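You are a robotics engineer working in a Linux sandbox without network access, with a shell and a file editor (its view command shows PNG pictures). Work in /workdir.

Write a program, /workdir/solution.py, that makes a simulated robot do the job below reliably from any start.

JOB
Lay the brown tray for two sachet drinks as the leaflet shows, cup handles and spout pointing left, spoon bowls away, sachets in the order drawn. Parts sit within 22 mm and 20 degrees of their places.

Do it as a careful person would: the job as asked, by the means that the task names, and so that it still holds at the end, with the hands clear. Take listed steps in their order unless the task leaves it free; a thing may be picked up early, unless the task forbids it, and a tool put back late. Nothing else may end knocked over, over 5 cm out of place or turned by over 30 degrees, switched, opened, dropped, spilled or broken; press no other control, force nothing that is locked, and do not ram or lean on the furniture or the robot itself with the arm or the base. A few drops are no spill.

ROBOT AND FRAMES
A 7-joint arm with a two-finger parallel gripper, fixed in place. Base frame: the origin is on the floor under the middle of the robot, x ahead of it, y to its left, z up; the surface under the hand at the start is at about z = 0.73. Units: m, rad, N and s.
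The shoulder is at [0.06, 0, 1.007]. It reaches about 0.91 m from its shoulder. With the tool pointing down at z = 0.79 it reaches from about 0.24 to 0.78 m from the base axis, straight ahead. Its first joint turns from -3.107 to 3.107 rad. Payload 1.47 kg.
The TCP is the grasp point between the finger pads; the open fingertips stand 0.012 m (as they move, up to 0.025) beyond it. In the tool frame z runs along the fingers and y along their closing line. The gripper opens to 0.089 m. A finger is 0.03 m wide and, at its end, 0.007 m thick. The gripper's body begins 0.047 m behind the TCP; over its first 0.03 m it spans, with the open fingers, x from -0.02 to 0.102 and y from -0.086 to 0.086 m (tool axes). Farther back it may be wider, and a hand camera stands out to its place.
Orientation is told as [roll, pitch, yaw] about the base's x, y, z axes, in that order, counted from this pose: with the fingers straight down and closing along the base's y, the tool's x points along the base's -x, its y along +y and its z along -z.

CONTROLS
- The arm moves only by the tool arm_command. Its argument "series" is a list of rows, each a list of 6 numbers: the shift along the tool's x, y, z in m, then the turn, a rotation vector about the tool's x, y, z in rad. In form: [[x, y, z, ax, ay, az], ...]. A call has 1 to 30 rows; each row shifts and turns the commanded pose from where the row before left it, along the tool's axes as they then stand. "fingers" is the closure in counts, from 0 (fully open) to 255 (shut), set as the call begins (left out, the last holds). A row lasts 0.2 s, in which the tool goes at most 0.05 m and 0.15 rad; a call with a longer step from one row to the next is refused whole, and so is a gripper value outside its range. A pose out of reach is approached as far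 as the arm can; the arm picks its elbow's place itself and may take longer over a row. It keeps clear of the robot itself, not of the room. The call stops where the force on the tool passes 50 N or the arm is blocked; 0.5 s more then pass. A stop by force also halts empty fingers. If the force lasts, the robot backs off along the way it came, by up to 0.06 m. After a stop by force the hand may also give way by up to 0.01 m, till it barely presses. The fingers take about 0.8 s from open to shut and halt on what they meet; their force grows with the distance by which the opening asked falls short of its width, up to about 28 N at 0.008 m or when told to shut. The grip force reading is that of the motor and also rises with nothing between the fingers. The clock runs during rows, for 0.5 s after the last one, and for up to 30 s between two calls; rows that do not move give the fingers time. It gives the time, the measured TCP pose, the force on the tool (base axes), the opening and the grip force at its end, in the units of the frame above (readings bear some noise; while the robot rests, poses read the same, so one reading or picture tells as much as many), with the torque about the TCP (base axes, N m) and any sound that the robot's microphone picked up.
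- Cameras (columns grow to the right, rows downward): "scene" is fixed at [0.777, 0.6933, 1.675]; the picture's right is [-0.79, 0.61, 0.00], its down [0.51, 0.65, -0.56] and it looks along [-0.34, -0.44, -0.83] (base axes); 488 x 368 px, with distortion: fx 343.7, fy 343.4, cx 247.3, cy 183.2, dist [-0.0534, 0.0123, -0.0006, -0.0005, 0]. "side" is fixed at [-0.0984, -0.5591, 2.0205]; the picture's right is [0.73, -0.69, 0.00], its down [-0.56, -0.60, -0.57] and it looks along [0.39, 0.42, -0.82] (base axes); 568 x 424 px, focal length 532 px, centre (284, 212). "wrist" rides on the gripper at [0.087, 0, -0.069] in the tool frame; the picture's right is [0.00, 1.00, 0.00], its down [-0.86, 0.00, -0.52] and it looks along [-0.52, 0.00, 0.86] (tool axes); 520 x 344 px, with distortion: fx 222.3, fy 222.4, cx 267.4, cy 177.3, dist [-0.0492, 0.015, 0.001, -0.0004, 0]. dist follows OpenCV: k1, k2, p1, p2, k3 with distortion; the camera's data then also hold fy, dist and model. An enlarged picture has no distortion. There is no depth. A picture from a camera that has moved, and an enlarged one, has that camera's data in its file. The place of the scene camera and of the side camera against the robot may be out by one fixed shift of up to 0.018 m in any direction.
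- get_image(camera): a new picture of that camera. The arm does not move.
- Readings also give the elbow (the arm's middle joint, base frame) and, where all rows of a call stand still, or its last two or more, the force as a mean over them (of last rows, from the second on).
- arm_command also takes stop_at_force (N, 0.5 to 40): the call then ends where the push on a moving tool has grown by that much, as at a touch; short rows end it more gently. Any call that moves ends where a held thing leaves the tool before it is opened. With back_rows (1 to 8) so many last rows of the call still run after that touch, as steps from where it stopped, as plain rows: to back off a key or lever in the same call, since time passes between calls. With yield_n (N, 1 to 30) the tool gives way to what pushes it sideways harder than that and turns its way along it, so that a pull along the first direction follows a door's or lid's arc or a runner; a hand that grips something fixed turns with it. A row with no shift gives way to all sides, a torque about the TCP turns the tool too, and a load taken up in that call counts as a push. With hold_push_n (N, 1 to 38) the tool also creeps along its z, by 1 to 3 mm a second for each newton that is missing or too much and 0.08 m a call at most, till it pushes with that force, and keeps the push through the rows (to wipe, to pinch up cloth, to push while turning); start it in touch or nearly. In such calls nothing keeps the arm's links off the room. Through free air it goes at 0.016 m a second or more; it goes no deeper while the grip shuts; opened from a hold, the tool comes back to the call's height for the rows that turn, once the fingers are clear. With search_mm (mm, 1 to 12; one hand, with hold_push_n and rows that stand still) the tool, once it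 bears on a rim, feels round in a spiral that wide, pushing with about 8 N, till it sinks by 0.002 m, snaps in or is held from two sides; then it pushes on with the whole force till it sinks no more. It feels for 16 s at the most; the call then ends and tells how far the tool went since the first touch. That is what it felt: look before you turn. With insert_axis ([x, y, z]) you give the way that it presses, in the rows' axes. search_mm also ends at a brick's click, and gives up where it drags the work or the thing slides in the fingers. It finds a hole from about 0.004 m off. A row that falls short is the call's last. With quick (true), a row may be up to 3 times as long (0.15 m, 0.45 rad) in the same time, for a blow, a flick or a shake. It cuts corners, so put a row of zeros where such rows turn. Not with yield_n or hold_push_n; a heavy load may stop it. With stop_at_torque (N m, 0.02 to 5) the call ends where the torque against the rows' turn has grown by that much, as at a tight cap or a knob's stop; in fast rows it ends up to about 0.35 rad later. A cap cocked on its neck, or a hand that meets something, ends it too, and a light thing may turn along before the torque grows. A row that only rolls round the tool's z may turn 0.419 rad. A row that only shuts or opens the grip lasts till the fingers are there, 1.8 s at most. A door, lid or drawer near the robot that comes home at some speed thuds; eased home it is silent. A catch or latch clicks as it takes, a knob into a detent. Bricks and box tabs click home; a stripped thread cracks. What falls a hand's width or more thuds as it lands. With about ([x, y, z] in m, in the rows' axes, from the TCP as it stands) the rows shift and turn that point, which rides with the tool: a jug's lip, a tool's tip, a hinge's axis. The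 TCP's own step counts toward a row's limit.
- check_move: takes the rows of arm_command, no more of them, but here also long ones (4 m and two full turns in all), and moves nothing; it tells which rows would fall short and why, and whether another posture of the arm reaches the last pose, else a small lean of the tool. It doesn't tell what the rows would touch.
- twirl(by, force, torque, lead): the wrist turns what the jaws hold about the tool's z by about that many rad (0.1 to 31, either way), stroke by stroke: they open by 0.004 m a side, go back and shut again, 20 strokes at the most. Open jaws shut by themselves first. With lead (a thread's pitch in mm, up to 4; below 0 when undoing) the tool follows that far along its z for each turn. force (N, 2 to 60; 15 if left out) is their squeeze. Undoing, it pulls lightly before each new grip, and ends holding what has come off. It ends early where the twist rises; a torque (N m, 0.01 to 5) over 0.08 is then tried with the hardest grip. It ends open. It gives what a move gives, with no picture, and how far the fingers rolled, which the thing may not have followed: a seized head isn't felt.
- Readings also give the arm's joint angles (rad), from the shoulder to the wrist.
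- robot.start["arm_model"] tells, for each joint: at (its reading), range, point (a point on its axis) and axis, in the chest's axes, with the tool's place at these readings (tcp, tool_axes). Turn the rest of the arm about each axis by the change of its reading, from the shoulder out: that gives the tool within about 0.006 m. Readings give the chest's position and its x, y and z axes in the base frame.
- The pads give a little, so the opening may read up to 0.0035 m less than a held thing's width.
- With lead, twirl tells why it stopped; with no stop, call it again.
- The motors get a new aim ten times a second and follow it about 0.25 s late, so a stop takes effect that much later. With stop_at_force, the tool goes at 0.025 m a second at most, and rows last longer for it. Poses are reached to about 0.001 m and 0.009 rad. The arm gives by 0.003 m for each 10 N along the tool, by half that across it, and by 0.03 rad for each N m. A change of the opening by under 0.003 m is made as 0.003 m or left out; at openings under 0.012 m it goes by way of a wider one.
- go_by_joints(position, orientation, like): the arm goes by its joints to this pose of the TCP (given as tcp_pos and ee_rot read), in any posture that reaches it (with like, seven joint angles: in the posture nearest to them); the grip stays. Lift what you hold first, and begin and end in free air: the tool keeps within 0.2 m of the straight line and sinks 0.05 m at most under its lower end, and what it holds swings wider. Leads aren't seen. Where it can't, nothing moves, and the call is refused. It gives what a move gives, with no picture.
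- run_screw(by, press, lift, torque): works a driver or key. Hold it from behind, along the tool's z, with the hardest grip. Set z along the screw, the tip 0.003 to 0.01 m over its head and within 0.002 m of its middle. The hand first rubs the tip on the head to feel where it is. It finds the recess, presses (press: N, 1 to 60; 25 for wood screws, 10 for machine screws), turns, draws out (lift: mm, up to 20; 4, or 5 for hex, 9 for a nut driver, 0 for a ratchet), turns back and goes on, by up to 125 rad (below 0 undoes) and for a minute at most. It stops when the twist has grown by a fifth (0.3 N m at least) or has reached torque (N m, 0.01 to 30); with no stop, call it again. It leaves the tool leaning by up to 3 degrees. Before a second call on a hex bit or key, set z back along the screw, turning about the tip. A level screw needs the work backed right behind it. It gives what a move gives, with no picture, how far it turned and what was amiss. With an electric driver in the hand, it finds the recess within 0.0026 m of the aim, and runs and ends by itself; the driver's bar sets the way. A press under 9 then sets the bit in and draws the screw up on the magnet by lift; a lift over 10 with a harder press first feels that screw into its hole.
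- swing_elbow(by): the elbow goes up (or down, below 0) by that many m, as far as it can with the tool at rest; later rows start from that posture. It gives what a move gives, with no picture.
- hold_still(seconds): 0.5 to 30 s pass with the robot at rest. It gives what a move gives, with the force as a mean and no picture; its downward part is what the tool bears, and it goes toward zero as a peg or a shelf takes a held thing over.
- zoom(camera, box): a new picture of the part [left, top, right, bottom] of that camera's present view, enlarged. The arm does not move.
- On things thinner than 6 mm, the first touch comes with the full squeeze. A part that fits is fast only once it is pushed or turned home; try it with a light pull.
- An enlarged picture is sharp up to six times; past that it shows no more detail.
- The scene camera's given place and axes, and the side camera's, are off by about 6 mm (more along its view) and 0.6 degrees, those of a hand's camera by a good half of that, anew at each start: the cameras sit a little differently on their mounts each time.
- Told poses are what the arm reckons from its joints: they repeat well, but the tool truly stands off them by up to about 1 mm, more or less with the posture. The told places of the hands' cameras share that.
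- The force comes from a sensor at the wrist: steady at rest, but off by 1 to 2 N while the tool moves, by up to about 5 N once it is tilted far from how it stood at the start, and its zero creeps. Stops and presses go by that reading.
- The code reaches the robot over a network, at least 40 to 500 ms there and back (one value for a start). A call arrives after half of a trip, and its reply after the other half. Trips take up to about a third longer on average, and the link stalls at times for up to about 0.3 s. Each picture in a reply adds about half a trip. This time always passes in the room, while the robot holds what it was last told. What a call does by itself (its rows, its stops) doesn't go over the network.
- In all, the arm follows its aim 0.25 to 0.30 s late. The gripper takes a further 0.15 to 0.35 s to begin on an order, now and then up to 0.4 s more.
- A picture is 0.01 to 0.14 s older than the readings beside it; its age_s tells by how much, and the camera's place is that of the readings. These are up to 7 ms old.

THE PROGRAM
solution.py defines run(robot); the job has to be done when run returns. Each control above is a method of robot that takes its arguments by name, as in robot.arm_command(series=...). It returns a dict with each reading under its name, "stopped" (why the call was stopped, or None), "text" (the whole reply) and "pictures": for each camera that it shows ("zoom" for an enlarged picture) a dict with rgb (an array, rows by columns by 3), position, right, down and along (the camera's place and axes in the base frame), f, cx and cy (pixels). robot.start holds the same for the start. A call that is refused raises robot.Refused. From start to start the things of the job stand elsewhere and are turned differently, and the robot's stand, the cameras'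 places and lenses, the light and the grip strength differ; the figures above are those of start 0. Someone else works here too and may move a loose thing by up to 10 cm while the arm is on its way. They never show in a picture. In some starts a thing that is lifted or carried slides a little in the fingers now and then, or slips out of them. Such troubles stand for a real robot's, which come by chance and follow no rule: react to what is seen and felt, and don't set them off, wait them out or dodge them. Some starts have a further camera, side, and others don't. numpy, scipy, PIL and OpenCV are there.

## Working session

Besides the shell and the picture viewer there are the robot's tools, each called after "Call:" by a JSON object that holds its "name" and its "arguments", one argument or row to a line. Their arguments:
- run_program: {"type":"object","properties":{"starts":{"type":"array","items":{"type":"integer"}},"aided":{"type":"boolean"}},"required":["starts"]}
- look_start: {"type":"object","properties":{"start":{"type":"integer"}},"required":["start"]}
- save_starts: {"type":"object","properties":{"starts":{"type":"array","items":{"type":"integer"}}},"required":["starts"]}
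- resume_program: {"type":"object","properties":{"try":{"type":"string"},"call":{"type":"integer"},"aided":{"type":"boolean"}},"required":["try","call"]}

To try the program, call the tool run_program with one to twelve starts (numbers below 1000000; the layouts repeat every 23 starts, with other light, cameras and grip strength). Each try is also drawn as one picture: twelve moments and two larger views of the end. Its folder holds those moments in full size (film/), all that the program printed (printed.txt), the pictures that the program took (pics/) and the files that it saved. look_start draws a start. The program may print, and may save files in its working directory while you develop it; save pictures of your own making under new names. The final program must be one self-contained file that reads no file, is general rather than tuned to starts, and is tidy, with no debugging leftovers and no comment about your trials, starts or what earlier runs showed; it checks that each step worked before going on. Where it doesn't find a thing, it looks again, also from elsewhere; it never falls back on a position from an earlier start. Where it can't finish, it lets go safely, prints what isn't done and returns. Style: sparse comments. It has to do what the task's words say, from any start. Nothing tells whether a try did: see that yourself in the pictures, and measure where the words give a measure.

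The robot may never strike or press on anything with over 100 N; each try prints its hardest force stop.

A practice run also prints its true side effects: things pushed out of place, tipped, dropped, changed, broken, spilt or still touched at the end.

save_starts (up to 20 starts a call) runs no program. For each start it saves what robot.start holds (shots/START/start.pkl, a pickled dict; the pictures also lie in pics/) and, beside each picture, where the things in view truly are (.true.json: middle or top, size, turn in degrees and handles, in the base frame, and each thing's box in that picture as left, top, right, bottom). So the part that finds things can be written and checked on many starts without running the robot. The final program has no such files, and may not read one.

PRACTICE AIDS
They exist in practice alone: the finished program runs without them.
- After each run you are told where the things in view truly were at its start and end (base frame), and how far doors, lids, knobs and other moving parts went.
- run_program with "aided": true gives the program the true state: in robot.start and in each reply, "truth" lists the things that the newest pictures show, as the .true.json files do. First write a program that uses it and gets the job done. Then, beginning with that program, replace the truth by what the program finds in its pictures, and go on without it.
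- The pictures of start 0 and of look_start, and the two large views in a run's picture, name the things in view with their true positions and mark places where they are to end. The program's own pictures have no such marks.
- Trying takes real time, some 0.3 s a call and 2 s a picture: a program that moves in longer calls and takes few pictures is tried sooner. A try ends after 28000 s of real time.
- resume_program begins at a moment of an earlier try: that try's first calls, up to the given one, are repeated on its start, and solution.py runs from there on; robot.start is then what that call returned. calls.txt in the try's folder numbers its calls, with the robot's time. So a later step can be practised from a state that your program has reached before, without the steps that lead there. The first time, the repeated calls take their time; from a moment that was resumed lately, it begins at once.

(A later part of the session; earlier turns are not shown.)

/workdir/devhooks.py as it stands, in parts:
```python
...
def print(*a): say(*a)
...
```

```bash
cd /workdir; cat src/b_shapes.py src/c_looks.py src/d_arm.py src/f_plan.py; cat drops.py mkd.sh mk.sh
```

```text
# Shapes: what the hand must keep clear of

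@dataclass
class Solid:
    middle: np.ndarray
    half: np.ndarray
    round: bool = False
    lean: float = 0.0

    def distance(self, points):
        v = points @ turn(self.lean * Y) - self.middle
        d = np.abs(v) - self.half
        if self.round:
            d = np.stack([norm(v[..., :2]) - self.half[0], d[..., 2]], axis=-1)
        return norm(np.maximum(d, 0)) + np.minimum(d.max(axis=-1), 0)

    def balls(self, pad=0.0):
        """Rows of x, y, z, radius that fill the solid."""
        r = self.half.min()
        steps = [np.linspace(r - h, h - r, min(5, int(np.ceil(h / r - 0.01)))) for h in self.half]
        return np.array([[*(self.middle + at), r + pad] for at in itertools.product(*steps)])


def block(*sides, **options):
    """A box from its sides in mm; a single number stands for minus to plus that much."""
    ends = np.array([s if isinstance(s, tuple) else (-s, s) for s in sides]) / 1000
    return Solid(ends.mean(axis=1), (ends[:, 1] - ends[:, 0]) / 2, **options)


def drum(radius, bottom, top):
    return block(radius, radius, (bottom, top), round=True)


FINGERTIP = np.vstack([block(15, (0, 7), (-18, 0)).balls(), block(15, (0, 12), (-40, -18)).balls()])
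FINGER = np.vstack([block(15, (0, 20), (-60, -40)).balls(0.002), block(15, (8, 34), (-78, -54)).balls(0.002)])
KNUCKLE = block(15, (31, 57), (-64, -38)).balls(0.002)
PALM = np.vstack([s.balls(0.004) for s in (
    block(22, 54, (-100, -47)), block(37, 54, (-170, -96)), block(45, 45, (-300, -170)),
    block((72, 113), 17, (-100, -60)), block((30, 95), 17, (-145, -100)), block((-56, -20), 20, (-140, -85)))])
TIPS = 2 * len(FINGERTIP)


def hand(width):
    """Balls that cover the hand in the tool's frame, those of the fingertips first."""
    shift = [0, width / 2, tip_reach(width), 0]
    moving = FINGERTIP + shift, FINGER + shift, KNUCKLE + [0, 0.33 * width, -0.28 * width, 0]
    return np.vstack([balls * [1, side, 1, 1] for balls in moving for side in (1, -1)] + [PALM])


def posed(balls, p, R):
    """The balls at each of many poses."""
    centres = balls[..., :3] @ R.transpose(0, 2, 1) + p[:, None]
    return np.concatenate([centres, np.broadcast_to(balls[..., 3:], centres[..., :1].shape)], axis=-1)


def clearance(balls, things, held=None):
    """For each set of balls, the gap to the table and the things; the fingertips may touch the grip of `held`."""
    centres, radii = balls[..., :3], balls[..., 3]
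    gaps = np.minimum(0.04, centres[..., 2] - radii - TABLE + 0.006)
    for thing in things:
        near = np.nonzero(((centres - thing.p) ** 2).sum(axis=-1) < (thing.kind.extent + 0.04 + radii) ** 2)
        local = thing.local(centres[near])
        for i, solid in enumerate(thing.kind.solids):
            gap = solid.distance(local) - radii[near]
            if thing is held and i == 0:
                gap[near[1] < TIPS] = np.inf
            gaps[near] = np.minimum(gaps[near], gap)
    return gaps.min(axis=-1)


@dataclass
class Grip:
    """A pose of the tool in a part's frame; the fingers slide in from `back` and draw the part out by `pull`.

    While the part is held well, the opening reads at most `give` less than its width.
    """
    p: np.ndarray
    R: np.ndarray
    opening: float
    width: float
    cost: float
    back: tuple = (0, 0, 0)
    pull: tuple = (0, 0, 0)
    skew: float = 0.0
    give: float = 0.007

    @property
    def release(self):
        return min(self.opening, self.width + 0.012)

    def holds(self, width):
        return width > max(EMPTY, self.width - self.give)

    def above(self, level, part):
        """The same grip, a little higher if the fingertips would dig into the ground."""
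        x, y, z = part.R[2] @ self.R
        lowest = part.world(self.p)[2] + tip_reach(self.width) * z - 0.015 * abs(x) - (self.width / 2 + 0.007) * abs(y)
        return replace(self, p=self.p + np.clip(level - lowest, 0, 0.008) * part.R[2])


def pinches(closings, opening, width, low, radius=0.0, tilts=(0, 12, 22, 32, 42, 52, -15, -30), cost=0.0, pull=0.01):
    """Grips on upright faces `radius` from the middle, closing along given headings, with the tips down to `low`."""
    grips = []
    for closing, side, tilt in itertools.product(np.radians(closings), (PI / 2, -PI / 2), np.radians(tilts)):
        R = tool(closing + side, tilt, closing + side)
        pad = radius * heading(closing) + (low + 0.015 * (abs(np.sin(tilt)) + np.cos(tilt))) * UP
        grips.append(Grip(pad - (tip_reach(width) - 0.015) * R[:, 2], R, opening, width,
                          cost + max(tilt, -2.5 * tilt), back=pull * UP, pull=pull * UP))
    return grips


def saucer_grips():
    """One finger slides in under the rim from the side, the other lies on it."""
    grips = []
    for way, side, (tilt, cost) in itertools.product(around(24), (PI / 2, -PI / 2), ((0.87, 0), (0.75, 0.6))):
        R = tool(way + side, tilt, way)
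        up = np.sin(tilt) * UP + np.cos(tilt) * heading(way)
        depth = (0.013 - 0.007 * np.sin(tilt)) / np.cos(tilt)
        p = 0.0145 * UP - 0.0725 * heading(way) + (depth - tip_reach(0.016)) * R[:, 2] + 0.008 * up
        grips.append(Grip(p, R, 0.016, 0.006, cost, back=-0.025 * heading(way) + 0.001 * UP, give=0.0026))
    return grips


def spoon_grips():
    """Across the bowl, from beyond its tip; a little askew only where the arm reaches no other way."""
    grips = []
    for slope, side, skew in itertools.product(np.radians([50, 35, 65, 80, 95, 110, 15]), (PI, 0), (0, 0.15, -0.15, 0.28, -0.28)):
        R = tool(side, slope, PI) @ turn(skew * X)
        p = 0.006 * np.array([-np.cos(slope), 0, np.sin(slope)]) - (tip_reach(0.038) - 0.009) * R[:, 2]
        grips.append(Grip(p, R, 0.05, 0.038, abs(slope - 0.87) + 0.6 * (side == 0) + 20 * abs(skew),
                          back=-0.03 * R[:, 2], pull=(0.03, 0, 0), skew=skew))
    return (grips + ground_grips(-UP, Y, 0.011, [(x, 0, -4) for x in (-80, -60, -105)], (0, 20, -20), 8)
            + ground_grips(UP, Y, 0.011, [(x, 0, 11) for x in (-65, -80)], (0, 20, -20, -35, -50), 8))


def ground_grips(down, across, width, corners, tilts, cost):
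    """For a flat thing fallen on its side `down`: the fingers close `across` it, their lowest corner on the ground."""
    grips = []
    for corner, tilt, y in itertools.product(corners, np.radians(tilts), (across, -across)):
        z = turn(tilt * across) @ down
        x = np.cross(y, z)
        p = np.array(corner) / 1000 - tip_reach(width) * z - 0.015 * np.sign(round(x @ down, 3)) * x
        grips.append(Grip(p, np.column_stack([x, y, z]), min(OPEN, width + 0.01), width, cost + abs(tilt) / 2,
                          back=-0.02 * z, pull=-0.02 * down, give=0.004 + 0.3 * width))
    return grips


def sachet_grips():
    """By its faces; by its edges only as a last resort, as when it lies flat."""
    grips = []
    for opening, cost in ((0.022, 0), (0.015, 1)):
        grips += pinches([90], opening, 0.006, 0.054, tilts=(0, 12, 22, 32, -12, -24), cost=cost, pull=0.032)
    for face in (1, -1):
        for z in (64, 48, 30, 14):
            grips += ground_grips(face * Y, face * X, 0.065, [(0, 7 * face, z)], (-65, -50, -38, -20, 0, 20, 40), 15 - z / 50)
        grips += ground_grips(face * Y, UP, 0.082, [(x, 7 * face, 41) for x in (-20, 0, 20)], (-40, -20, 0, 20, 40), 15)
    return grips


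# Looks: what the camera should see. A colour is (log green, log blue/green, log red/green), less that of the table.

def edges(points, normals, contrast, signed=True, drop=0):
    """Rows of edge tests: a point in mm, the way out of the thing, and weights for the colour step into it.

    Where the wall below an edge has the thing's own colour and faces the camera, the outline lies `drop` mm lower.
    """
    points = np.array(points, float)
    rest = np.tile([*contrast, signed, drop / 1000], (len(points), 1))
    return np.hstack([points / 1000, np.broadcast_to(unit(np.array(normals, float)), points.shape), rest])


def circle(radius, z, n=8):
    return radius * heading(around(n) + 0.1) + z * UP


def ring(radius, z, contrast, n=32, **options):
    return edges(circle(radius, z, n), circle(1, 0, n), contrast, **options)


def sides(start, end, n, across, contrast, **options):
    """A straight edge and its mirror image across the axis `across`."""
    points = np.linspace(start, end, n)
    return np.vstack([edges(points, across, contrast, **options),
                      edges(points * (1 - 2 * across), -across, contrast, **options)])


def oblong(x, y, z, n, contrast, **options):
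    return np.vstack([sides((x, -0.85 * y, z), (x, 0.85 * y, z), n, X, contrast, **options),
                      sides((-0.85 * x, y, z), (0.85 * x, y, z), n, Y, contrast, **options)])


def panel(x, bottom, top, n, contrast):
    """The outline of an upright oblong."""
    return np.vstack([sides((x, 0, bottom + 3), (x, 0, top - 3), n, X, contrast),
                      edges(np.linspace((3 - x, 0, top), (x - 3, 0, top), n), UP, contrast),
                      edges(np.linspace((3 - x, 0, bottom), (x - 3, 0, bottom), n), -UP, contrast)])


def patches(points, colour):
    """Rows of colour tests: a point in mm, the colour expected there and its spread."""
    return np.hstack([np.array(points) / 1000, np.tile(np.ravel(colour), (len(points), 1))])


# Motion

class Arm:
    def __init__(self, robot):
        self.robot, self.model = robot, Kinematics(robot.start)
        self.read(robot.start)
        self.trail = [(self.p, self.R)]

    def read(self, reply):
        self.p, self.q = np.array(reply['tcp_pos']), np.array(reply['joint angles'])
        self.R = Rotation.from_euler('xyz', reply['ee_rot']).as_matrix() @ TOOL_DOWN
        self.width = reply['width']
        return not reply.get('stopped')

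    def move(self, points, axes=None, step=0.035, **options):
        """Goes straight from point to point; tells whether the tool got there."""
        way = list(zip(points, [self.R] * len(points) if axes is None else axes))
        rows, marks, p, R = [], [], self.p, self.R
        for leg, (p_next, R_next) in enumerate(way):
            spin = rotvec(R.T @ R_next)
            n = int(max(norm(p_next - p) / step, norm(spin) / 0.13)) + 1
            rows += [np.r_[(p_next - p) @ R @ turn(spin * i / n), spin] / n for i in range(n)]
            marks += [(p + (p_next - p) * (i + 0.5) / n, leg) for i in range(n)]
            p, R = p_next, R_next
        calls = np.array_split(np.array(rows), (len(rows) + 29) // 30)
        arrived = all(self.read(self.robot.arm_command(series=series.tolist(), **options)) for series in calls)
        self.trail += way if arrived else way[:min(marks, key=lambda mark: norm(mark[0] - self.p))[1]]
        return arrived

    def back_up(self, keep=1, **options):
        """Goes back the way it came, to the last of the first `keep` poses since it travelled."""
        self.move(*zip(*self.trail[keep - 1:][::-1]), **options)
        del self.trail[keep:]

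    def rise(self):
        self.move([self.p + max(0.05, HOVER - self.p[2]) * UP], step=0.015)

    def feel(self, points, axes=None, force=5, step=0.005):
        """Goes slowly and stops at a touch."""
        return self.move(points, axes, step, stop_at_force=force)

    def grip(self, width):
        counts = int(np.interp(width, [0, 0.0192, 0.044, OPEN], [255, 200, 128, 0]))
        self.read(self.robot.arm_command(series=[[0] * 6] * 2, fingers=counts))
        return self.width

    def swing(self, q, splits=2):
        """Goes by the joints; a swing that is refused is tried in halves."""
        (p,), (R,), _, _ = self.model.forward(q[None])
        angles = Rotation.from_matrix(R @ TOOL_DOWN).as_euler('xyz')
        try:
            return self.read(self.robot.go_by_joints(position=p.tolist(), orientation=angles.tolist(), like=q.tolist()))
        except self.robot.Refused:
            return splits > 0 and all(self.swing(stop, splits - 1) for stop in ((self.q + q) / 2, q))

    def room(self, q, balls, things, held=None):
        """The clearance of the hand and the forearm in many postures."""
        p, R, joints, _ = self.model.forward(q)
        forearm = np.linspace(joints[:, 3], joints[:, 5], 6, axis=1)
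        forearm = np.concatenate([forearm, np.full((len(q), 6, 1), 0.07)], axis=2)
        return clearance(np.concatenate([posed(balls, p, R), forearm], axis=1), things, held)

    def rate(self, paths, R, balls, things, held=None):
        """For many short paths: a cost that grows as reach and room get tight, and the first postures.

        A part is approached by touch, so there a path that may graze something is a last resort.
        """
        n, k = paths.shape[:2]
        ends = self.model.inverse(paths[:, [0, -1]].reshape(-1, 3), np.repeat(R, 2, axis=0))
        q, reached = ends[0].reshape(n, 2, 7), ends[1].reshape(n, 2).all(axis=1)
        good = np.nonzero(reached & (np.abs(q[:, 0] - q[:, 1]).max(axis=1) < 1.2) & (q[..., 1].min(axis=1) > -0.6))[0]
        balls = np.broadcast_to(balls, (n, *balls.shape[-2:]))[good]
        gap = self.room(q[good, 1], balls, things, held)
        for i in range(k - 1):
            gap = np.minimum(gap, clearance(posed(balls, paths[good, i], R[good]), things, held))
        cost, tightness = np.full(n, np.inf), 3 * np.maximum(0, 1 - gap / 0.008) ** 2 + 9 * (gap < 0)
        cost[good] = np.where(gap > (-0.004 if held else 0), tightness, np.inf) - 10 * gap
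        return cost + 0.1 * np.abs(q[:, 0, 6]) + 0.2 * np.abs(q[:, 0, 4]), q[:, 0]

    def travel(self, q, things):
        """Swings the empty hand to a posture, drawing the arm in on the way where that keeps it clear."""
        balls = hand(self.width)
        wanted = min(0.025, self.room(np.array([self.q, q]), balls, things).min() - 0.003)
        for tuck, stops in itertools.product((0, 0.15, 0.3, 0.5, 0.8), ([(self.q + q) / 2], [self.q, q])):
            stops = [np.r_[s[0], max(s[1] - tuck, min(s[1], -0.4)), s[2:]] for s in stops] if tuck else []
            way = np.linspace([self.q, *stops], [*stops, q], 25).reshape(-1, 7)
            if self.room(way, balls, things).min() > wanted:
                break
        else:
            raise Trouble('no free way for the hand')
        if not all(self.swing(stop) for stop in [*stops, q]):
            raise Trouble('the arm was stopped on its way')
        self.trail = [(self.p, self.R)]

    def carry_way(self, start, R_start, end, R_end, balls, things):
        """A low and free way for a held part that turns it about the vertical; None if there is none."""
        change = Rotation.from_matrix(R_end @ R_start.T).as_quat()
        twist = wrap(2 * np.arctan2(change[2], change[3]))
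        rest = rotvec(R_start.T @ rz(-twist) @ R_end)
        share = np.linspace(0, 1, 21)
        flat = np.array([start, end]) * [1, 1, 0]
        middle = flat.mean(axis=0)
        vias = [[middle]] + [[[x, y, 0] for y in ys] for ys in (middle[1:2], flat[:1, 1], flat[:, 1]) for x in (0.52, 0.45, 0.38)]
        spins = (twist, twist - np.copysign(2 * PI, twist))
        for rise in np.arange(0.04, 0.21, 0.02):
            for via, spin in itertools.product(vias, spins):
                corners = np.vstack([flat[0], via, flat[1]]) + (max(start[2], end[2]) + rise) * UP
                run = np.r_[0, np.cumsum(norm(np.diff(corners, axis=0)) + 1e-4)]
                points = np.column_stack([np.interp(share * run[-1], run, c) for c in corners.T])
                axes = rz(share * spin) @ R_start @ turn(np.outer(share, rest))
                if clearance(posed(balls, points, axes), things).min() < 0.014:
                    continue
                q, reached = self.model.inverse(points, axes)
                if reached.all() and np.abs(np.diff(q, axis=0)).max() < 0.6 and self.room(q, balls, things).min() > 0.01:
                    return points, axes
        return None


# Choosing how to take a part and how to set it down

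@dataclass
class Plan:
    grip: Grip
    posture: np.ndarray
    R: np.ndarray
    approach: np.ndarray
    pull: np.ndarray
    carry: tuple
    lower: tuple
    leave: np.ndarray


def ways_down(kind, grip, goal):
    """Ways to set a part down: the TCP's points and axes, the way out of the open fingers, and a cost."""
    if kind is SPOON and not goal.fallen:
        return spoon_ways_down(grip, goal)
    shifts, tilts = np.zeros((1, 3)), np.eye(3)[None]
    if kind in SACHETS.values() and not goal.fallen:
        # One corner dips into the slot, finds its end, and the sachet then straightens up against it.
        tilts = turn(np.outer([0.28, 0.28, 0.28, 0, 0], Y))
        shifts = np.array([[26, 0, 34], [26, 0, 22], [32.5, 0, 22], [35.5, 0, 21], [34.3, 0, 0]]) / 1000 - tilts @ (0.0325 * X)
    return [(goal.p + (shifts + tilts @ grip.p) @ F.T, F @ tilts @ grip.R, F @ grip.back, 0.0)
            for F in goal.R @ rz(around(kind.turns))]


def spoon_ways_down(grip, goal):
    """The handle's end meets the tray first; the bowl then comes down on an arc, pivoting between the pads."""
    R = grip.R @ turn(-grip.skew * X)
    p, slope, ways = R @ (grip.p @ grip.R), np.arccos(-R[2, 2]), []
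    end = goal.world([-SPOON_HANDLE, 0, 0]) * [1, 1, 0] + (TRAY_FLOOR + 0.005) * UP
    for tilt in np.radians([48, 40, 32, 24, 16]):
        if 0 <= slope - tilt < 1.12:
            F = goal.R @ turn((tilt - slope) * Y)
            rises = np.linspace(max(slope - tilt, 0.06), 0.06, 8)
            arc = end + SPOON_HANDLE * np.column_stack([np.cos(rises), 0 * rises, np.sin(rises)]) @ goal.R.T
            ways.append((arc + F @ p, np.tile(F @ R, (8, 1, 1)), np.zeros(3), slope - tilt))
    return ways


def ways_up(part, p, R):
    """Poses over which the carrying can begin; the part may lean toward the robot as it rises, to stay in reach."""
    pivot = p - 0.09 * part.R[:, 0] if part.kind is SPOON else part.p
    return [(pivot + F @ (p - pivot), F @ R) for F in tip([0, 0.15, 0.3], azimuth(p))]


def make_plan(arm, part, goal, things, failed):
    """The cheapest way to take the part to its goal, if any; grips like those that have `failed` cost more."""
    kind, grips = part.kind, part.kind.grips
    if kind is SPOON or kind in FALLEN:
        grips = [grip.above(ground(part.p, things), part) for grip in grips]
    others = [t for t in things if t is not part]
    R = part.R @ np.array([g.R for g in grips])
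    spots, backs = part.world([g.p for g in grips]), np.array([g.back for g in grips]) @ part.R.T
    hands = np.array([hand(g.opening) for g in grips])
    outside = spots + backs
    hover = outside + np.maximum(0.03, HOVER - outside[:, 2:]) * UP
    approaches = np.stack([hover, (hover + outside) / 2, outside + 0.015 * UP, outside, spots], axis=1)
    costs, postures = arm.rate(approaches, R, hands, things, part)
    costs += [g.cost for g in grips] + 0.1 * np.abs(postures - arm.q).max(axis=1)
    for grip in failed:
        costs += [2 / (1 + 3 * np.linalg.norm(g.R - grip.R)) for g in grips]

    usable = [i for i in np.argsort(costs) if np.isfinite(costs[i])]
    for first in range(0, len(usable), 10):
        options = [(i, *way) for i in usable[first:first + 10] for way in ways_down(kind, grips[i], goal)]
        if not options:
            continue
        index, lowers, axes, outs, extra = map(np.array, zip(*options))
        leaves = (lowers[:, -1] + outs)[:, None] + np.outer([0.002, 0.03, 0.07], UP)
        paths = np.concatenate([leaves[:, ::-1], lowers[:, :1], lowers[:, -1:]], axis=1)
        total, down = arm.rate(paths, axes[:, -1], np.array([hand(grips[i].release) for i in index]), others)
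        total += costs[index] + extra + 0.1 * np.abs(down - postures[index]).max(axis=1)
        for j in [j for j in np.argsort(total) if np.isfinite(total[j])][:6]:
            i = index[j]
            if clearance(posed(hand(grips[i].width), lowers[j], axes[j]), others).min() < 0:
                continue
            load = np.vstack([s.balls() for s in kind.solids])
            load = np.vstack([load, load - [0, 0, kind.sag, 0]])
            load[:, :3] = (load[:, :3] - grips[i].p) @ grips[i].R
            load = np.vstack([hand(grips[i].width), load])
            out = part.R @ grips[i].pull
            pull = spots[i] + (out if unit(out + 1e-9)[2] > 0.7 else norm(out) * UP)
            for start in ways_up(part, pull, R[i]):
                carry = arm.carry_way(*start, lowers[j, 0], axes[j, 0], load, others)
                if carry:
                    return Plan(grips[i], postures[i], R[i], approaches[i], pull, carry, (lowers[j], axes[j]), leaves[j, 0])
    return None


# dev only: lets chosen parts go on their way, so that the recovery can be practised
NAMES = {'pot': 'hot water pot', 'rack': 'sachet rack'}
DROP = dict(rng=None)
_bring = Job.bring
def bring(self, part, plan, goal):
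    if DROP['rng'] is None:
        DROP['rng'] = np.random.default_rng(int(np.asarray(self.robot.start['pictures']['wrist']['rgb'], dtype=np.int64).sum()))
    name, rng, arm = DEV['tag'], DROP['rng'], self.arm
    key = next((k for k in POOL if k in name and ('lid' in k) == ('lid' in name)), None)
    if goal.fallen or part.fallen and DROP.get(name) or key is None or rng.random() > POOL[key] or DROP.get(name): return _bring(self, part, plan, goal)
    DROP[name] = 1
    points, axes = plan.carry; n = 1 if rng.random() < PTOP else int(rng.integers(2, len(points) - 1))
    arm.move([plan.pull, points[0]], [plan.R, axes[0]], step=0.015)
    if n > 1: arm.move(points[1:n], axes[1:n])
    arm.move(points[n - 1:n + 2], axes[n - 1:n + 2], fingers=int(np.interp(min(OPEN, plan.grip.width + 0.02), [0, 0.0192, 0.044, OPEN], [255, 200, 128, 0])))
    try: self.lost(part, plan)
    except Trouble: pass
    guess = part.p; self.scene.look(guess, 0.25, 0.4)
    ts = [t for t in SHOTS[-1]['truth'] if t['name'] == NAMES.get(part.kind.name, part.kind.name) and 'centre' in t]
    t = min(ts, key=lambda t: norm(np.array(t['centre']) - guess)) if ts else {}
    say('DROP[%d]' % (len(SHOTS) - 1), name, n, 'at', np.array(t.get('centre', [0, 0, 0])) * 1e3, 'tilt', t.get('tilt'))
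    raise Trouble('dropped')
Job.bring = bring
_lay2 = Job.lay
def lay2(self, step):
    try: _lay2(self, step)
    except Trouble as e:
        if 'nowhere' in str(e): step.tries += 12
        if 'no way' in str(e): step.tries += 4
        if str(e) != 'dropped': raise
Job.lay = lay2
_steps = Job.list_steps
Job.list_steps = lambda self: _steps(self)[:NSTEPS]
_say = say
def say(*a): (log if str(a[0]).startswith(('  fit', 'SWEEP', '   sound')) else _say)(*a)
# usage: sh mkd.sh "{name part: chance}" PTOP NSTEPS
sh mk.sh dev >/dev/null; echo "POOL, PTOP, NSTEPS = $1, $2, ${3:-14}" >> solution.py; cat drops.py >> solution.py; python3 -m py_compile solution.py
cd /workdir
cat src/a_base.py src/b_shapes.py src/c_looks.py src/c_kinds.py src/d_arm.py src/e_eyes.py src/f_plan.py src/g_scene.py src/h_job.py > solution.py
if [ "$1" = dev ]; then cat truthlib.py devhooks.py >> solution.py; fi
python3 -m py_compile solution.py; wc -l solution.py
```

```bash
cd /workdir; ls pics | grep -i -E "leaf|lf" ; ls runs | tail -20; cat rv.py; cat dry.py
```

```text
040_start631
040_start632
040_start633
040_start634
041_start0
041_start103
041_start15
041_start300
041_start305
041_start309
041_start500
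041_start505
041_start600
041_start604
041_start612
041_start615
042_start440
042_start441
042_start442
042_start443
exec(open('vt.py').read())
import warnings; warnings.simplefilter('ignore')
KINDS={k.name:k for k in (TRAY,LEAFLET,BEAKER,HOLDER,SPOON,SAUCER,CUP,POT,POT_LID,BOWL,BOWL_LID,RACK,*SACHETS.values())}
def run_(name):
    f=sorted(glob.glob(f'runs/{name}/shots.pkl'))[-1]; D=pickle.load(open(f,'rb'))
    return D
def pic(x):
    p=dict(x['pic']); p['rgb']=cv2.imdecode(p.pop('jpg'),1)[...,::-1].copy(); return p
def state(D,i):
    f=D['shots'][i]['fit']; sc=Scene.__new__(Scene); sc.eyes=Eyes(); sc.eyes.mount,sc.eyes.table=f['mount'],f['table']
    sc.things=[Thing(KINDS[n],p,R) for n,p,R in f['things']]; th=sc.things[f['me']]
    vs=[View(pic(x)) for x in D['shots'][i-1:i+1]]
    tr=[t for x in D['shots'][i-1:i+1] for t in truths(x) if t.kind is th.kind]; tr=min(tr,key=lambda t:norm(t.p-f['fit'][0])) if tr else None
    return sc,vs,th,Thing(th.kind,*f['guess']),Thing(th.kind,*f['fit']),tr
def draw(D,i,th=None,both=True):
    sc,vs,_,g,f,tr=state(D,i); out=[]; th=th or f
    for x,v in zip(D['shots'][i-1:i+1],vs):
        im=pic(x)['rgb']; im=np.uint8(255*(im/max(1,np.percentile(im,99.5))).clip(0,1)**0.8)
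        for u in sc.eyes.project(v,th.world(th.kind.edges[:,:3])):
            if np.abs(u).max()<2000: cv2.circle(im,(int(round(u[0])),int(round(u[1]))),1,(0,255,0),-1)
        out.append(im)
    return out
def show(items,cols=2,w=520,name='pics/m1.png'):
    ims=[]
    for n,i in items: ims+=draw(run_(n),i)
    sheet(ims,cols,name,w)
def fits(D,kind): return [i for i,x in enumerate(D['shots']) if 'fit' in x and kind in x['fit']['kind']]
exec(open('rv.py').read()); exec(open('src/h_job.py').read())
import re
class Fake:
    def __init__(s,st): s.start=st
def lay_states():
    out={}
    for d in sorted(glob.glob('runs/01[89]*')+glob.glob('runs/02[123]*')):
        s=int(re.search(r'start(\d+)',d)[1])
        if s%23 in out or not os.path.exists(d+'/shots.pkl'): continue
        D=pickle.load(open(d+'/shots.pkl','rb'))
        if D['plans']: out[s%23]=(s,D['start'],D['plans'][0])
    return out
if not os.path.exists('data/lay.pkl'): pickle.dump(lay_states(),open('data/lay.pkl','wb'))
LAY=pickle.load(open('data/lay.pkl','rb'))
def job_of(k):
    s,st,pl=LAY[k]; job=Job.__new__(Job); job.arm=Arm(Fake(st)); sc=job.scene=Scene.__new__(Scene); sc.arm=job.arm
    sc.things=[Thing(KINDS[n],p.copy(),R.copy(),1.0) for n,p,R in pl['things']]; sc.read_leaflet=lambda:('orange','lemon','berry')
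    job.steps=job.list_steps(); return job
if __name__=='__main__':
  for k in (map(int,sys.argv[1:]) if sys.argv[1:] else sorted(LAY)):
    job=job_of(k); out=[]; t0=time.time()
    for step in job.steps[:14 if os.environ.get("ALL") else 7]:
        goal=job.goal(step); part=step.part
        try:
            p=make_plan(job.arm,part,goal,job.scene.things,[])
            if not p: raise Trouble
            job.arm.q=p.posture
            gap2=clearance(posed(hand(p.grip.release),*p.lower),[t for t in job.scene.things if t is not part]).min()
            out.append(f"{step.name[:1]}{part.kind.name[:3]}:c{p.grip.cost:.1f},g{gap2*1e3:.0f},h{(p.carry[0][0,2]-TABLE)*100:.0f}")
        except Trouble as e: out.append(f'**{step.name}**')
        part.p,part.R=goal.p,goal.R
    print(k,'%.0fs'%(time.time()-t0),' '.join(out),flush=True)
```

```bash
cd /workdir; ls pics | head -80; ls runs/041_start0; ls runs/041_start0/pics | head -5; ls runs/00*/pics | head -30
```

```text
a.png
g15.png
g19.png
geo.png
m1.png
m2.png
m_scene.png
m_side.png
side.png
t.png
t2.png
var.png
calls.txt
film
film.png
log.txt
pics
printed.txt
shots.pkl
solution.py
000_scene.json
000_scene.png
000_side.json
000_side.png
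000_wrist.json
runs/003_start6/pics:
000_scene.json
000_scene.png
000_side.json
000_side.png
000_wrist.json
000_wrist.png

runs/004_start6/pics:
000_scene.json
000_scene.png
000_side.json
000_side.png
000_wrist.json
000_wrist.png
003_wrist.json
003_wrist.png
004_zoom.json
004_zoom.png
005_zoom.json
005_zoom.png
006_zoom.json
006_zoom.png
007_zoom.json
007_zoom.png
008_zoom.json
008_zoom.png
009_zoom.json
009_zoom.png
010_zoom.json
```

```bash
cd /workdir; ls runs/004_start6/pics | wc -l; ls runs/001*/pics runs/002*/pics 2>/dev/null| head -40; ls runs | head -12; python3 - <<'E'
import cv2,glob,numpy as np
fs=sorted(glob.glob('runs/004_start6/pics/*zoom.png'))[:24]
ims=[cv2.resize(cv2.imread(f),(260,172)) for f in fs]
for im,f in zip(ims,fs): cv2.putText(im,f.split('/')[-1][:3],(3,14),0,0.5,(0,0,255),1)
while len(ims)%6: ims.append(ims[0]*0)
cv2.imwrite('pics/m1.png',np.vstack([np.hstack(ims[i:i+6]) for i in range(0,len(ims),6)]))
E
```

```text
22
003_start6
004_start6
005_start6
006_start6
007_start6
008_start6
009_start6
010_start6
011_start15
011_start19
012_start0
012_start15
```

View /workdir/pics/m1.png

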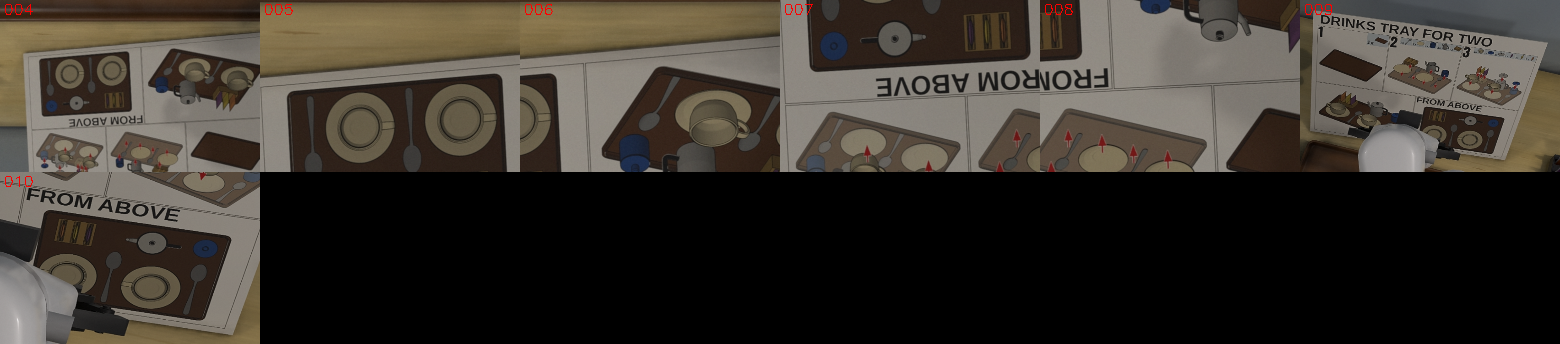

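```bash
cd /workdir; python3 - <<'E'
import cv2
im=cv2.imread('runs/004_start6/pics/009_zoom.png'); print(im.shape)
cv2.imwrite('pics/m1.png',cv2.resize(im,None,fx=1400/im.shape[1],fy=1400/im.shape[1],interpolation=cv2.INTER_CUBIC))
E
```

```text
(424, 568, 3)
```

View /workdir/pics/m1.png

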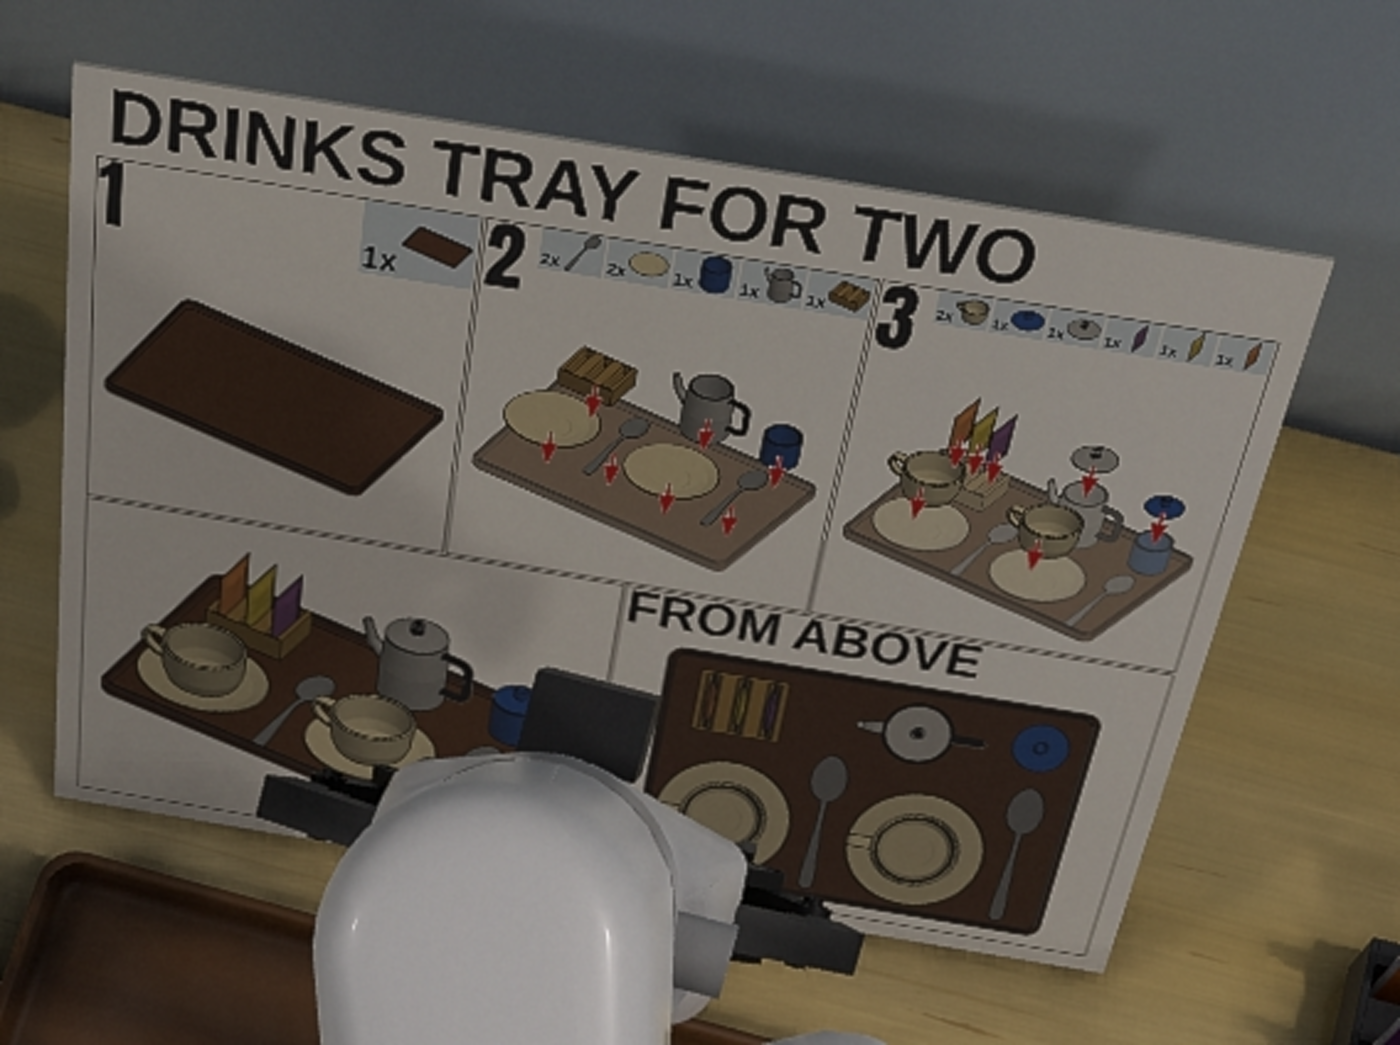

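```bash
cd /workdir; cat devhooks.py; grep -h "fit" runs/041_start0/log.txt | head -30
```

```text
import pickle, time
np.set_printoptions(precision=1, suppress=True, linewidth=170)
LOG, SHOTS, DEV = [], [], dict(t=0, truth=[], tag='', calls=0)
def log(*a): LOG.append('%4.0f #%d ' % (DEV['t'], DEV['calls']) + ' '.join(map(str, a)))
def say(*a): log(*a); _print(*a)
_print = print
def print(*a): say(*a)
class Spy:
    def __init__(s, r):
        s.r = r; s.start = dict(r.start); s.Refused = r.Refused
        if 'wrist' not in s.start.get('pictures', {}): s.start['pictures'] = r.get_image(camera='wrist')['pictures']
    def __getattr__(s, name):
        def call(**k):
            try: o = getattr(s.r, name)(**k)
            except s.Refused as e: say('   REFUSED', name, str(e)[:200]); raise
            DEV['t'] = o.get('t', DEV['t']); DEV['calls'] += 1
            if name == 'zoom':
                pic = dict(o['pictures']['zoom']); pic['jpg'] = cv2.imencode('.jpg', pic.pop('rgb')[..., ::-1], [1, 97, cv2.IMWRITE_JPEG_SAMPLING_FACTOR, cv2.IMWRITE_JPEG_SAMPLING_FACTOR_444])[1]
                DEV['truth'] = [x for x in (from_truth(t) for t in o.get('truth', []) if 'centre' in t) if x]
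                a = DEV['job'].arm
                SHOTS.append(dict(tag=DEV['tag'], pic=pic, truth=o.get('truth', []), p=a.p, R=a.R, call=DEV['calls']))
            if o.get('sound'): say('   sound', DEV['tag'], o['sound'])
            if o.get('stopped'): log('      stopped', o['stopped'][:90], 'w %.1f' % (o['width'] * 1e3))
            return o
        return call
def err(f):
    ts = [t for t in DEV['truth'] if t.kind is f.kind]
    if not ts: return 0, ''
    t = min(ts, key=lambda t: norm(t.p - f.p)); a = 0 if f.kind.turns == ROUND else np.degrees(wrap(f.yaw - t.yaw, 2 * PI / f.kind.turns))
    return max(norm(f.p - t.p) * 1e3 / (2 if f.kind is SPOON else 1), abs(a) / 2), 'err %s yaw %.0f truetilt %s' % ((f.p - t.p) * 1e3, a, t.tilt)
_fit = Scene.fit
def fit(self, views, thing, guess):
    t0 = time.process_time(); f = _fit(self, views, thing, guess); e, txt = err(f)
    SHOTS[-1]['fit'] = dict(kind=thing.kind.name, guess=(guess.p, guess.R), fit=(f.p, f.R, f.score), things=[(t.kind.name, t.p, t.R) for t in self.things], me=self.things.index(thing), mount=self.eyes.mount.copy(), table=self.eyes.table)
    (say if f.score < 0.2 or (e > 6 and len(SHOTS) > 8 and not thing.fallen) else log)('  fit[%d]' % (len(SHOTS) - 1), thing.kind.name, '%.2f' % f.score, 'at', f.p * 1e3, 'moved', (f.p - guess.p) * 1e3, 'yaw %.0f tilt %.0f' % (np.degrees(f.yaw), np.degrees(np.arccos(min(1, f.R[2, 2])))), txt, 'cpu %.1f' % (time.process_time() - t0))
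    return f
Scene.fit = fit
_cal = Eyes.calibrate
def cal(self, views, lid):
    ok = _cal(self, views, lid); log('calib', ok, len(views), self.mount * 1e3, err(lid)[1]); return ok
Eyes.calibrate = cal
_sweep = Scene.sweep
def sweep(self, shift=0.0):
    (say if shift else log)('SWEEP', shift, DEV['tag']); return _sweep(self, shift)
Scene.sweep = sweep
_lay = Job.lay
def lay(self, step):
    DEV['tag'] = step.name; log('LAY', step.name); _lay(self, step); g = self.goal(step)
    (log if self.sits(step) else say)('   stop' if step.part.fallen else '   end', step.name, (step.part.p - g.p) * 1e3, 'yaw %.0f tilt %.0f' % (np.degrees(wrap(step.part.yaw - g.yaw)), np.degrees(np.arccos(min(1, step.part.R[2, 2])))), self.sits(step))
Job.lay = lay
_plan = make_plan
def make_plan(arm, part, goal, things, failed):
    DEV.setdefault('plans', []).append(dict(q=arm.q, things=[(t.kind.name, t.p, t.R) for t in things], me=things.index(part), goal=(goal.p, goal.R), call=DEV['calls']))
    t0 = time.process_time(); p = _plan(arm, part, goal, things, failed)
    if not p: log('   no plan', goal.p * 1e3, 'cpu %.1f' % (time.process_time() - t0)); return p
    log('   plan[%d] tilt %.0f open %.0f cost %.1f skew %s h %.2f cpu %.1f' % (len(DEV['plans']) - 1, np.degrees(np.arccos(min(1, -p.R[2, 2]))), p.grip.opening * 1e3, p.grip.cost, p.grip.skew, p.carry[0][0, 2], time.process_time() - t0)); DEV['plan'] = p
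    return p
_grip = Arm.grip
def grip(self, width):
    before = self.width; w = _grip(self, width)
    if width == 0: log('   shut %.1f' % (w * 1e3))
    elif 'plan' in DEV and norm(self.p - DEV['plan'].lower[0][-1]) < 0.04: log('   set', (self.p - DEV['plan'].lower[0][-1]) * 1e3, 'w %.1f' % (before * 1e3))
    return w
Arm.grip = grip
_init = Job.__init__
def init(self, robot): _init(self, robot); DEV['job'] = self
Job.__init__ = init
_run = run
def run(robot):
    t0 = time.time()
    try: _run(Spy(robot))
    finally:
        say('t %.0f calls %d pics %d cpu %.0f real %.0f' % (DEV['t'], DEV['calls'], len(SHOTS), time.process_time(), time.time() - t0))
        open('log.txt', 'w').write('\n'.join(LOG) + '\n'); st = {k: v for k, v in robot.start.items() if k != 'pictures'}
        pickle.dump(dict(shots=SHOTS, plans=DEV.get('plans'), start=st), open('shots.pkl', 'wb'))
  36 #14   fit[6] sugar lid 0.68 at [ 388.5 -451.9  730. ] moved [ 1.  -0.5  0. ] yaw 0 tilt 0  cpu 0.1
  65 #36   fit[17] cup 0.72 at [529.4 350.1 730. ] moved [-0.2 -5.2  0. ] yaw 5 tilt 0  cpu 0.3
  71 #40   fit[19] cup 0.78 at [ 516.6 -269.   730. ] moved [2.6 4.3 0. ] yaw 25 tilt 0  cpu 0.3
  76 #44   fit[21] saucer 0.86 at [361.4 398.4 730. ] moved [ 0.8 -5.9  0. ] yaw 0 tilt 0  cpu 0.1
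  82 #48   fit[23] saucer 0.85 at [ 352.7 -287.2  730. ] moved [2.8 4.  0. ] yaw 0 tilt 0  cpu 0.1
  87 #52   fit[25] pot lid 0.70 at [737.2 476.4 730. ] moved [ 0.1 -2.6  0. ] yaw 0 tilt 0  cpu 0.1
  93 #56   fit[27] sugar lid 0.72 at [ 389.  -448.2  730. ] moved [0. 0. 0.] yaw 0 tilt 0  cpu 0.2
  99 #60   fit[29] pot 0.57 at [716.7 332.5 730. ] moved [-1.3 -3.3  0. ] yaw -74 tilt 0  cpu 0.4
 104 #64   fit[31] rack 0.65 at [ 505.2 -426.3  730. ] moved [2.7 5.4 0. ] yaw 11 tilt 0  cpu 0.6
 109 #68   fit[33] spoon beaker 0.44 at [522.4 524.2 730. ] moved [ 0.8 -3.1  0. ] yaw 0 tilt 0  cpu 0.1
 113 #72   fit[35] sugar bowl 0.47 at [ 613.7 -462.   730. ] moved [0.9 3.5 0. ] yaw 0 tilt 0  cpu 0.1
 118 #76   fit[37] sachet holder 0.58 at [ 664.  -273.9  730. ] moved [0.2 4.5 0. ] yaw 90 tilt 0  cpu 0.3
 124 #80   fit[39] spoon 0.53 at [493.3 482.4 851.8] moved [-29.1 -41.8  21.8] yaw -129 tilt 52  cpu 2.6
 130 #84   fit[41] spoon 0.60 at [493.6 482.7 854.4] moved [0.2 0.3 2.6] yaw -130 tilt 54  cpu 0.2
 133 #88   fit[43] spoon 0.46 at [472.4 535.6 859.8] moved [-50.1  11.4  29.8] yaw 169 tilt 118  cpu 2.8
 140 #92   fit[45] spoon 0.53 at [473.7 536.2 857.6] moved [ 1.3  0.6 -2.1] yaw 167 tilt 125  cpu 0.2
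 146 #96   fit[47] orange sachet 0.60 at [ 693.6 -274.4  734. ] moved [29.6 -0.5  0. ] yaw 90 tilt 0  cpu 0.3
 149 #100   fit[49] lemon sachet 0.61 at [ 629.  -274.8  734. ] moved [-35.   -0.9   0. ] yaw 90 tilt 0  cpu 0.3
 153 #104   fit[51] berry sachet 0.61 at [ 661.7 -274.   734. ] moved [-2.4 -0.1  0. ] yaw 90 tilt 0  cpu 0.4
 160 #110   fit[54] tray 0.78 at [470.4  41.9 730. ] moved [0.9 0.9 0. ] yaw -0 tilt 0  cpu 0.2
 165 #114   fit[56] spoon beaker 0.44 at [522.6 524.1 730. ] moved [ 0.2 -0.1  0. ] yaw 0 tilt 0  cpu 0.1
 169 #118   fit[58] spoon 0.54 at [473.7 536.2 858.3] moved [ 0.  -0.   0.7] yaw 168 tilt 125  cpu 0.2
 174 #122   fit[60] spoon 0.60 at [493.6 483.  854. ] moved [ 0.1  0.3 -0.4] yaw -129 tilt 54  cpu 0.2
 216 #139   fit[62] spoon 0.73 at [ 487.2 -139.3  746. ] moved [ 3.2 -4.2  1. ] yaw 1 tilt 10  cpu 0.3
 221 #143   fit[64] tray 0.74 at [470.3  41.7 730. ] moved [0.7 0.8 0. ] yaw -0 tilt 0  cpu 0.2
 227 #147   fit[66] spoon beaker 0.46 at [522.8 524.1 730. ] moved [0.2 0.  0. ] yaw 0 tilt 0  cpu 0.1
 231 #151   fit[68] spoon 0.53 at [473.3 533.8 858.5] moved [-0.4 -2.4  0.2] yaw 168 tilt 124  cpu 0.1
 271 #169   fit[70] spoon 0.66 at [481.8  76.6 746. ] moved [-1.7  1.6  1. ] yaw 1 tilt 9  cpu 0.2
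 275 #173   fit[72] tray 0.62 at [470.3  42.6 730. ] moved [0.8 1.7 0. ] yaw 0 tilt 0  cpu 0.2
 279 #177   fit[74] saucer 0.86 at [361.3 398.5 730. ] moved [-0.1  0.1  0. ] yaw 0 tilt 0  cpu 0.1
```

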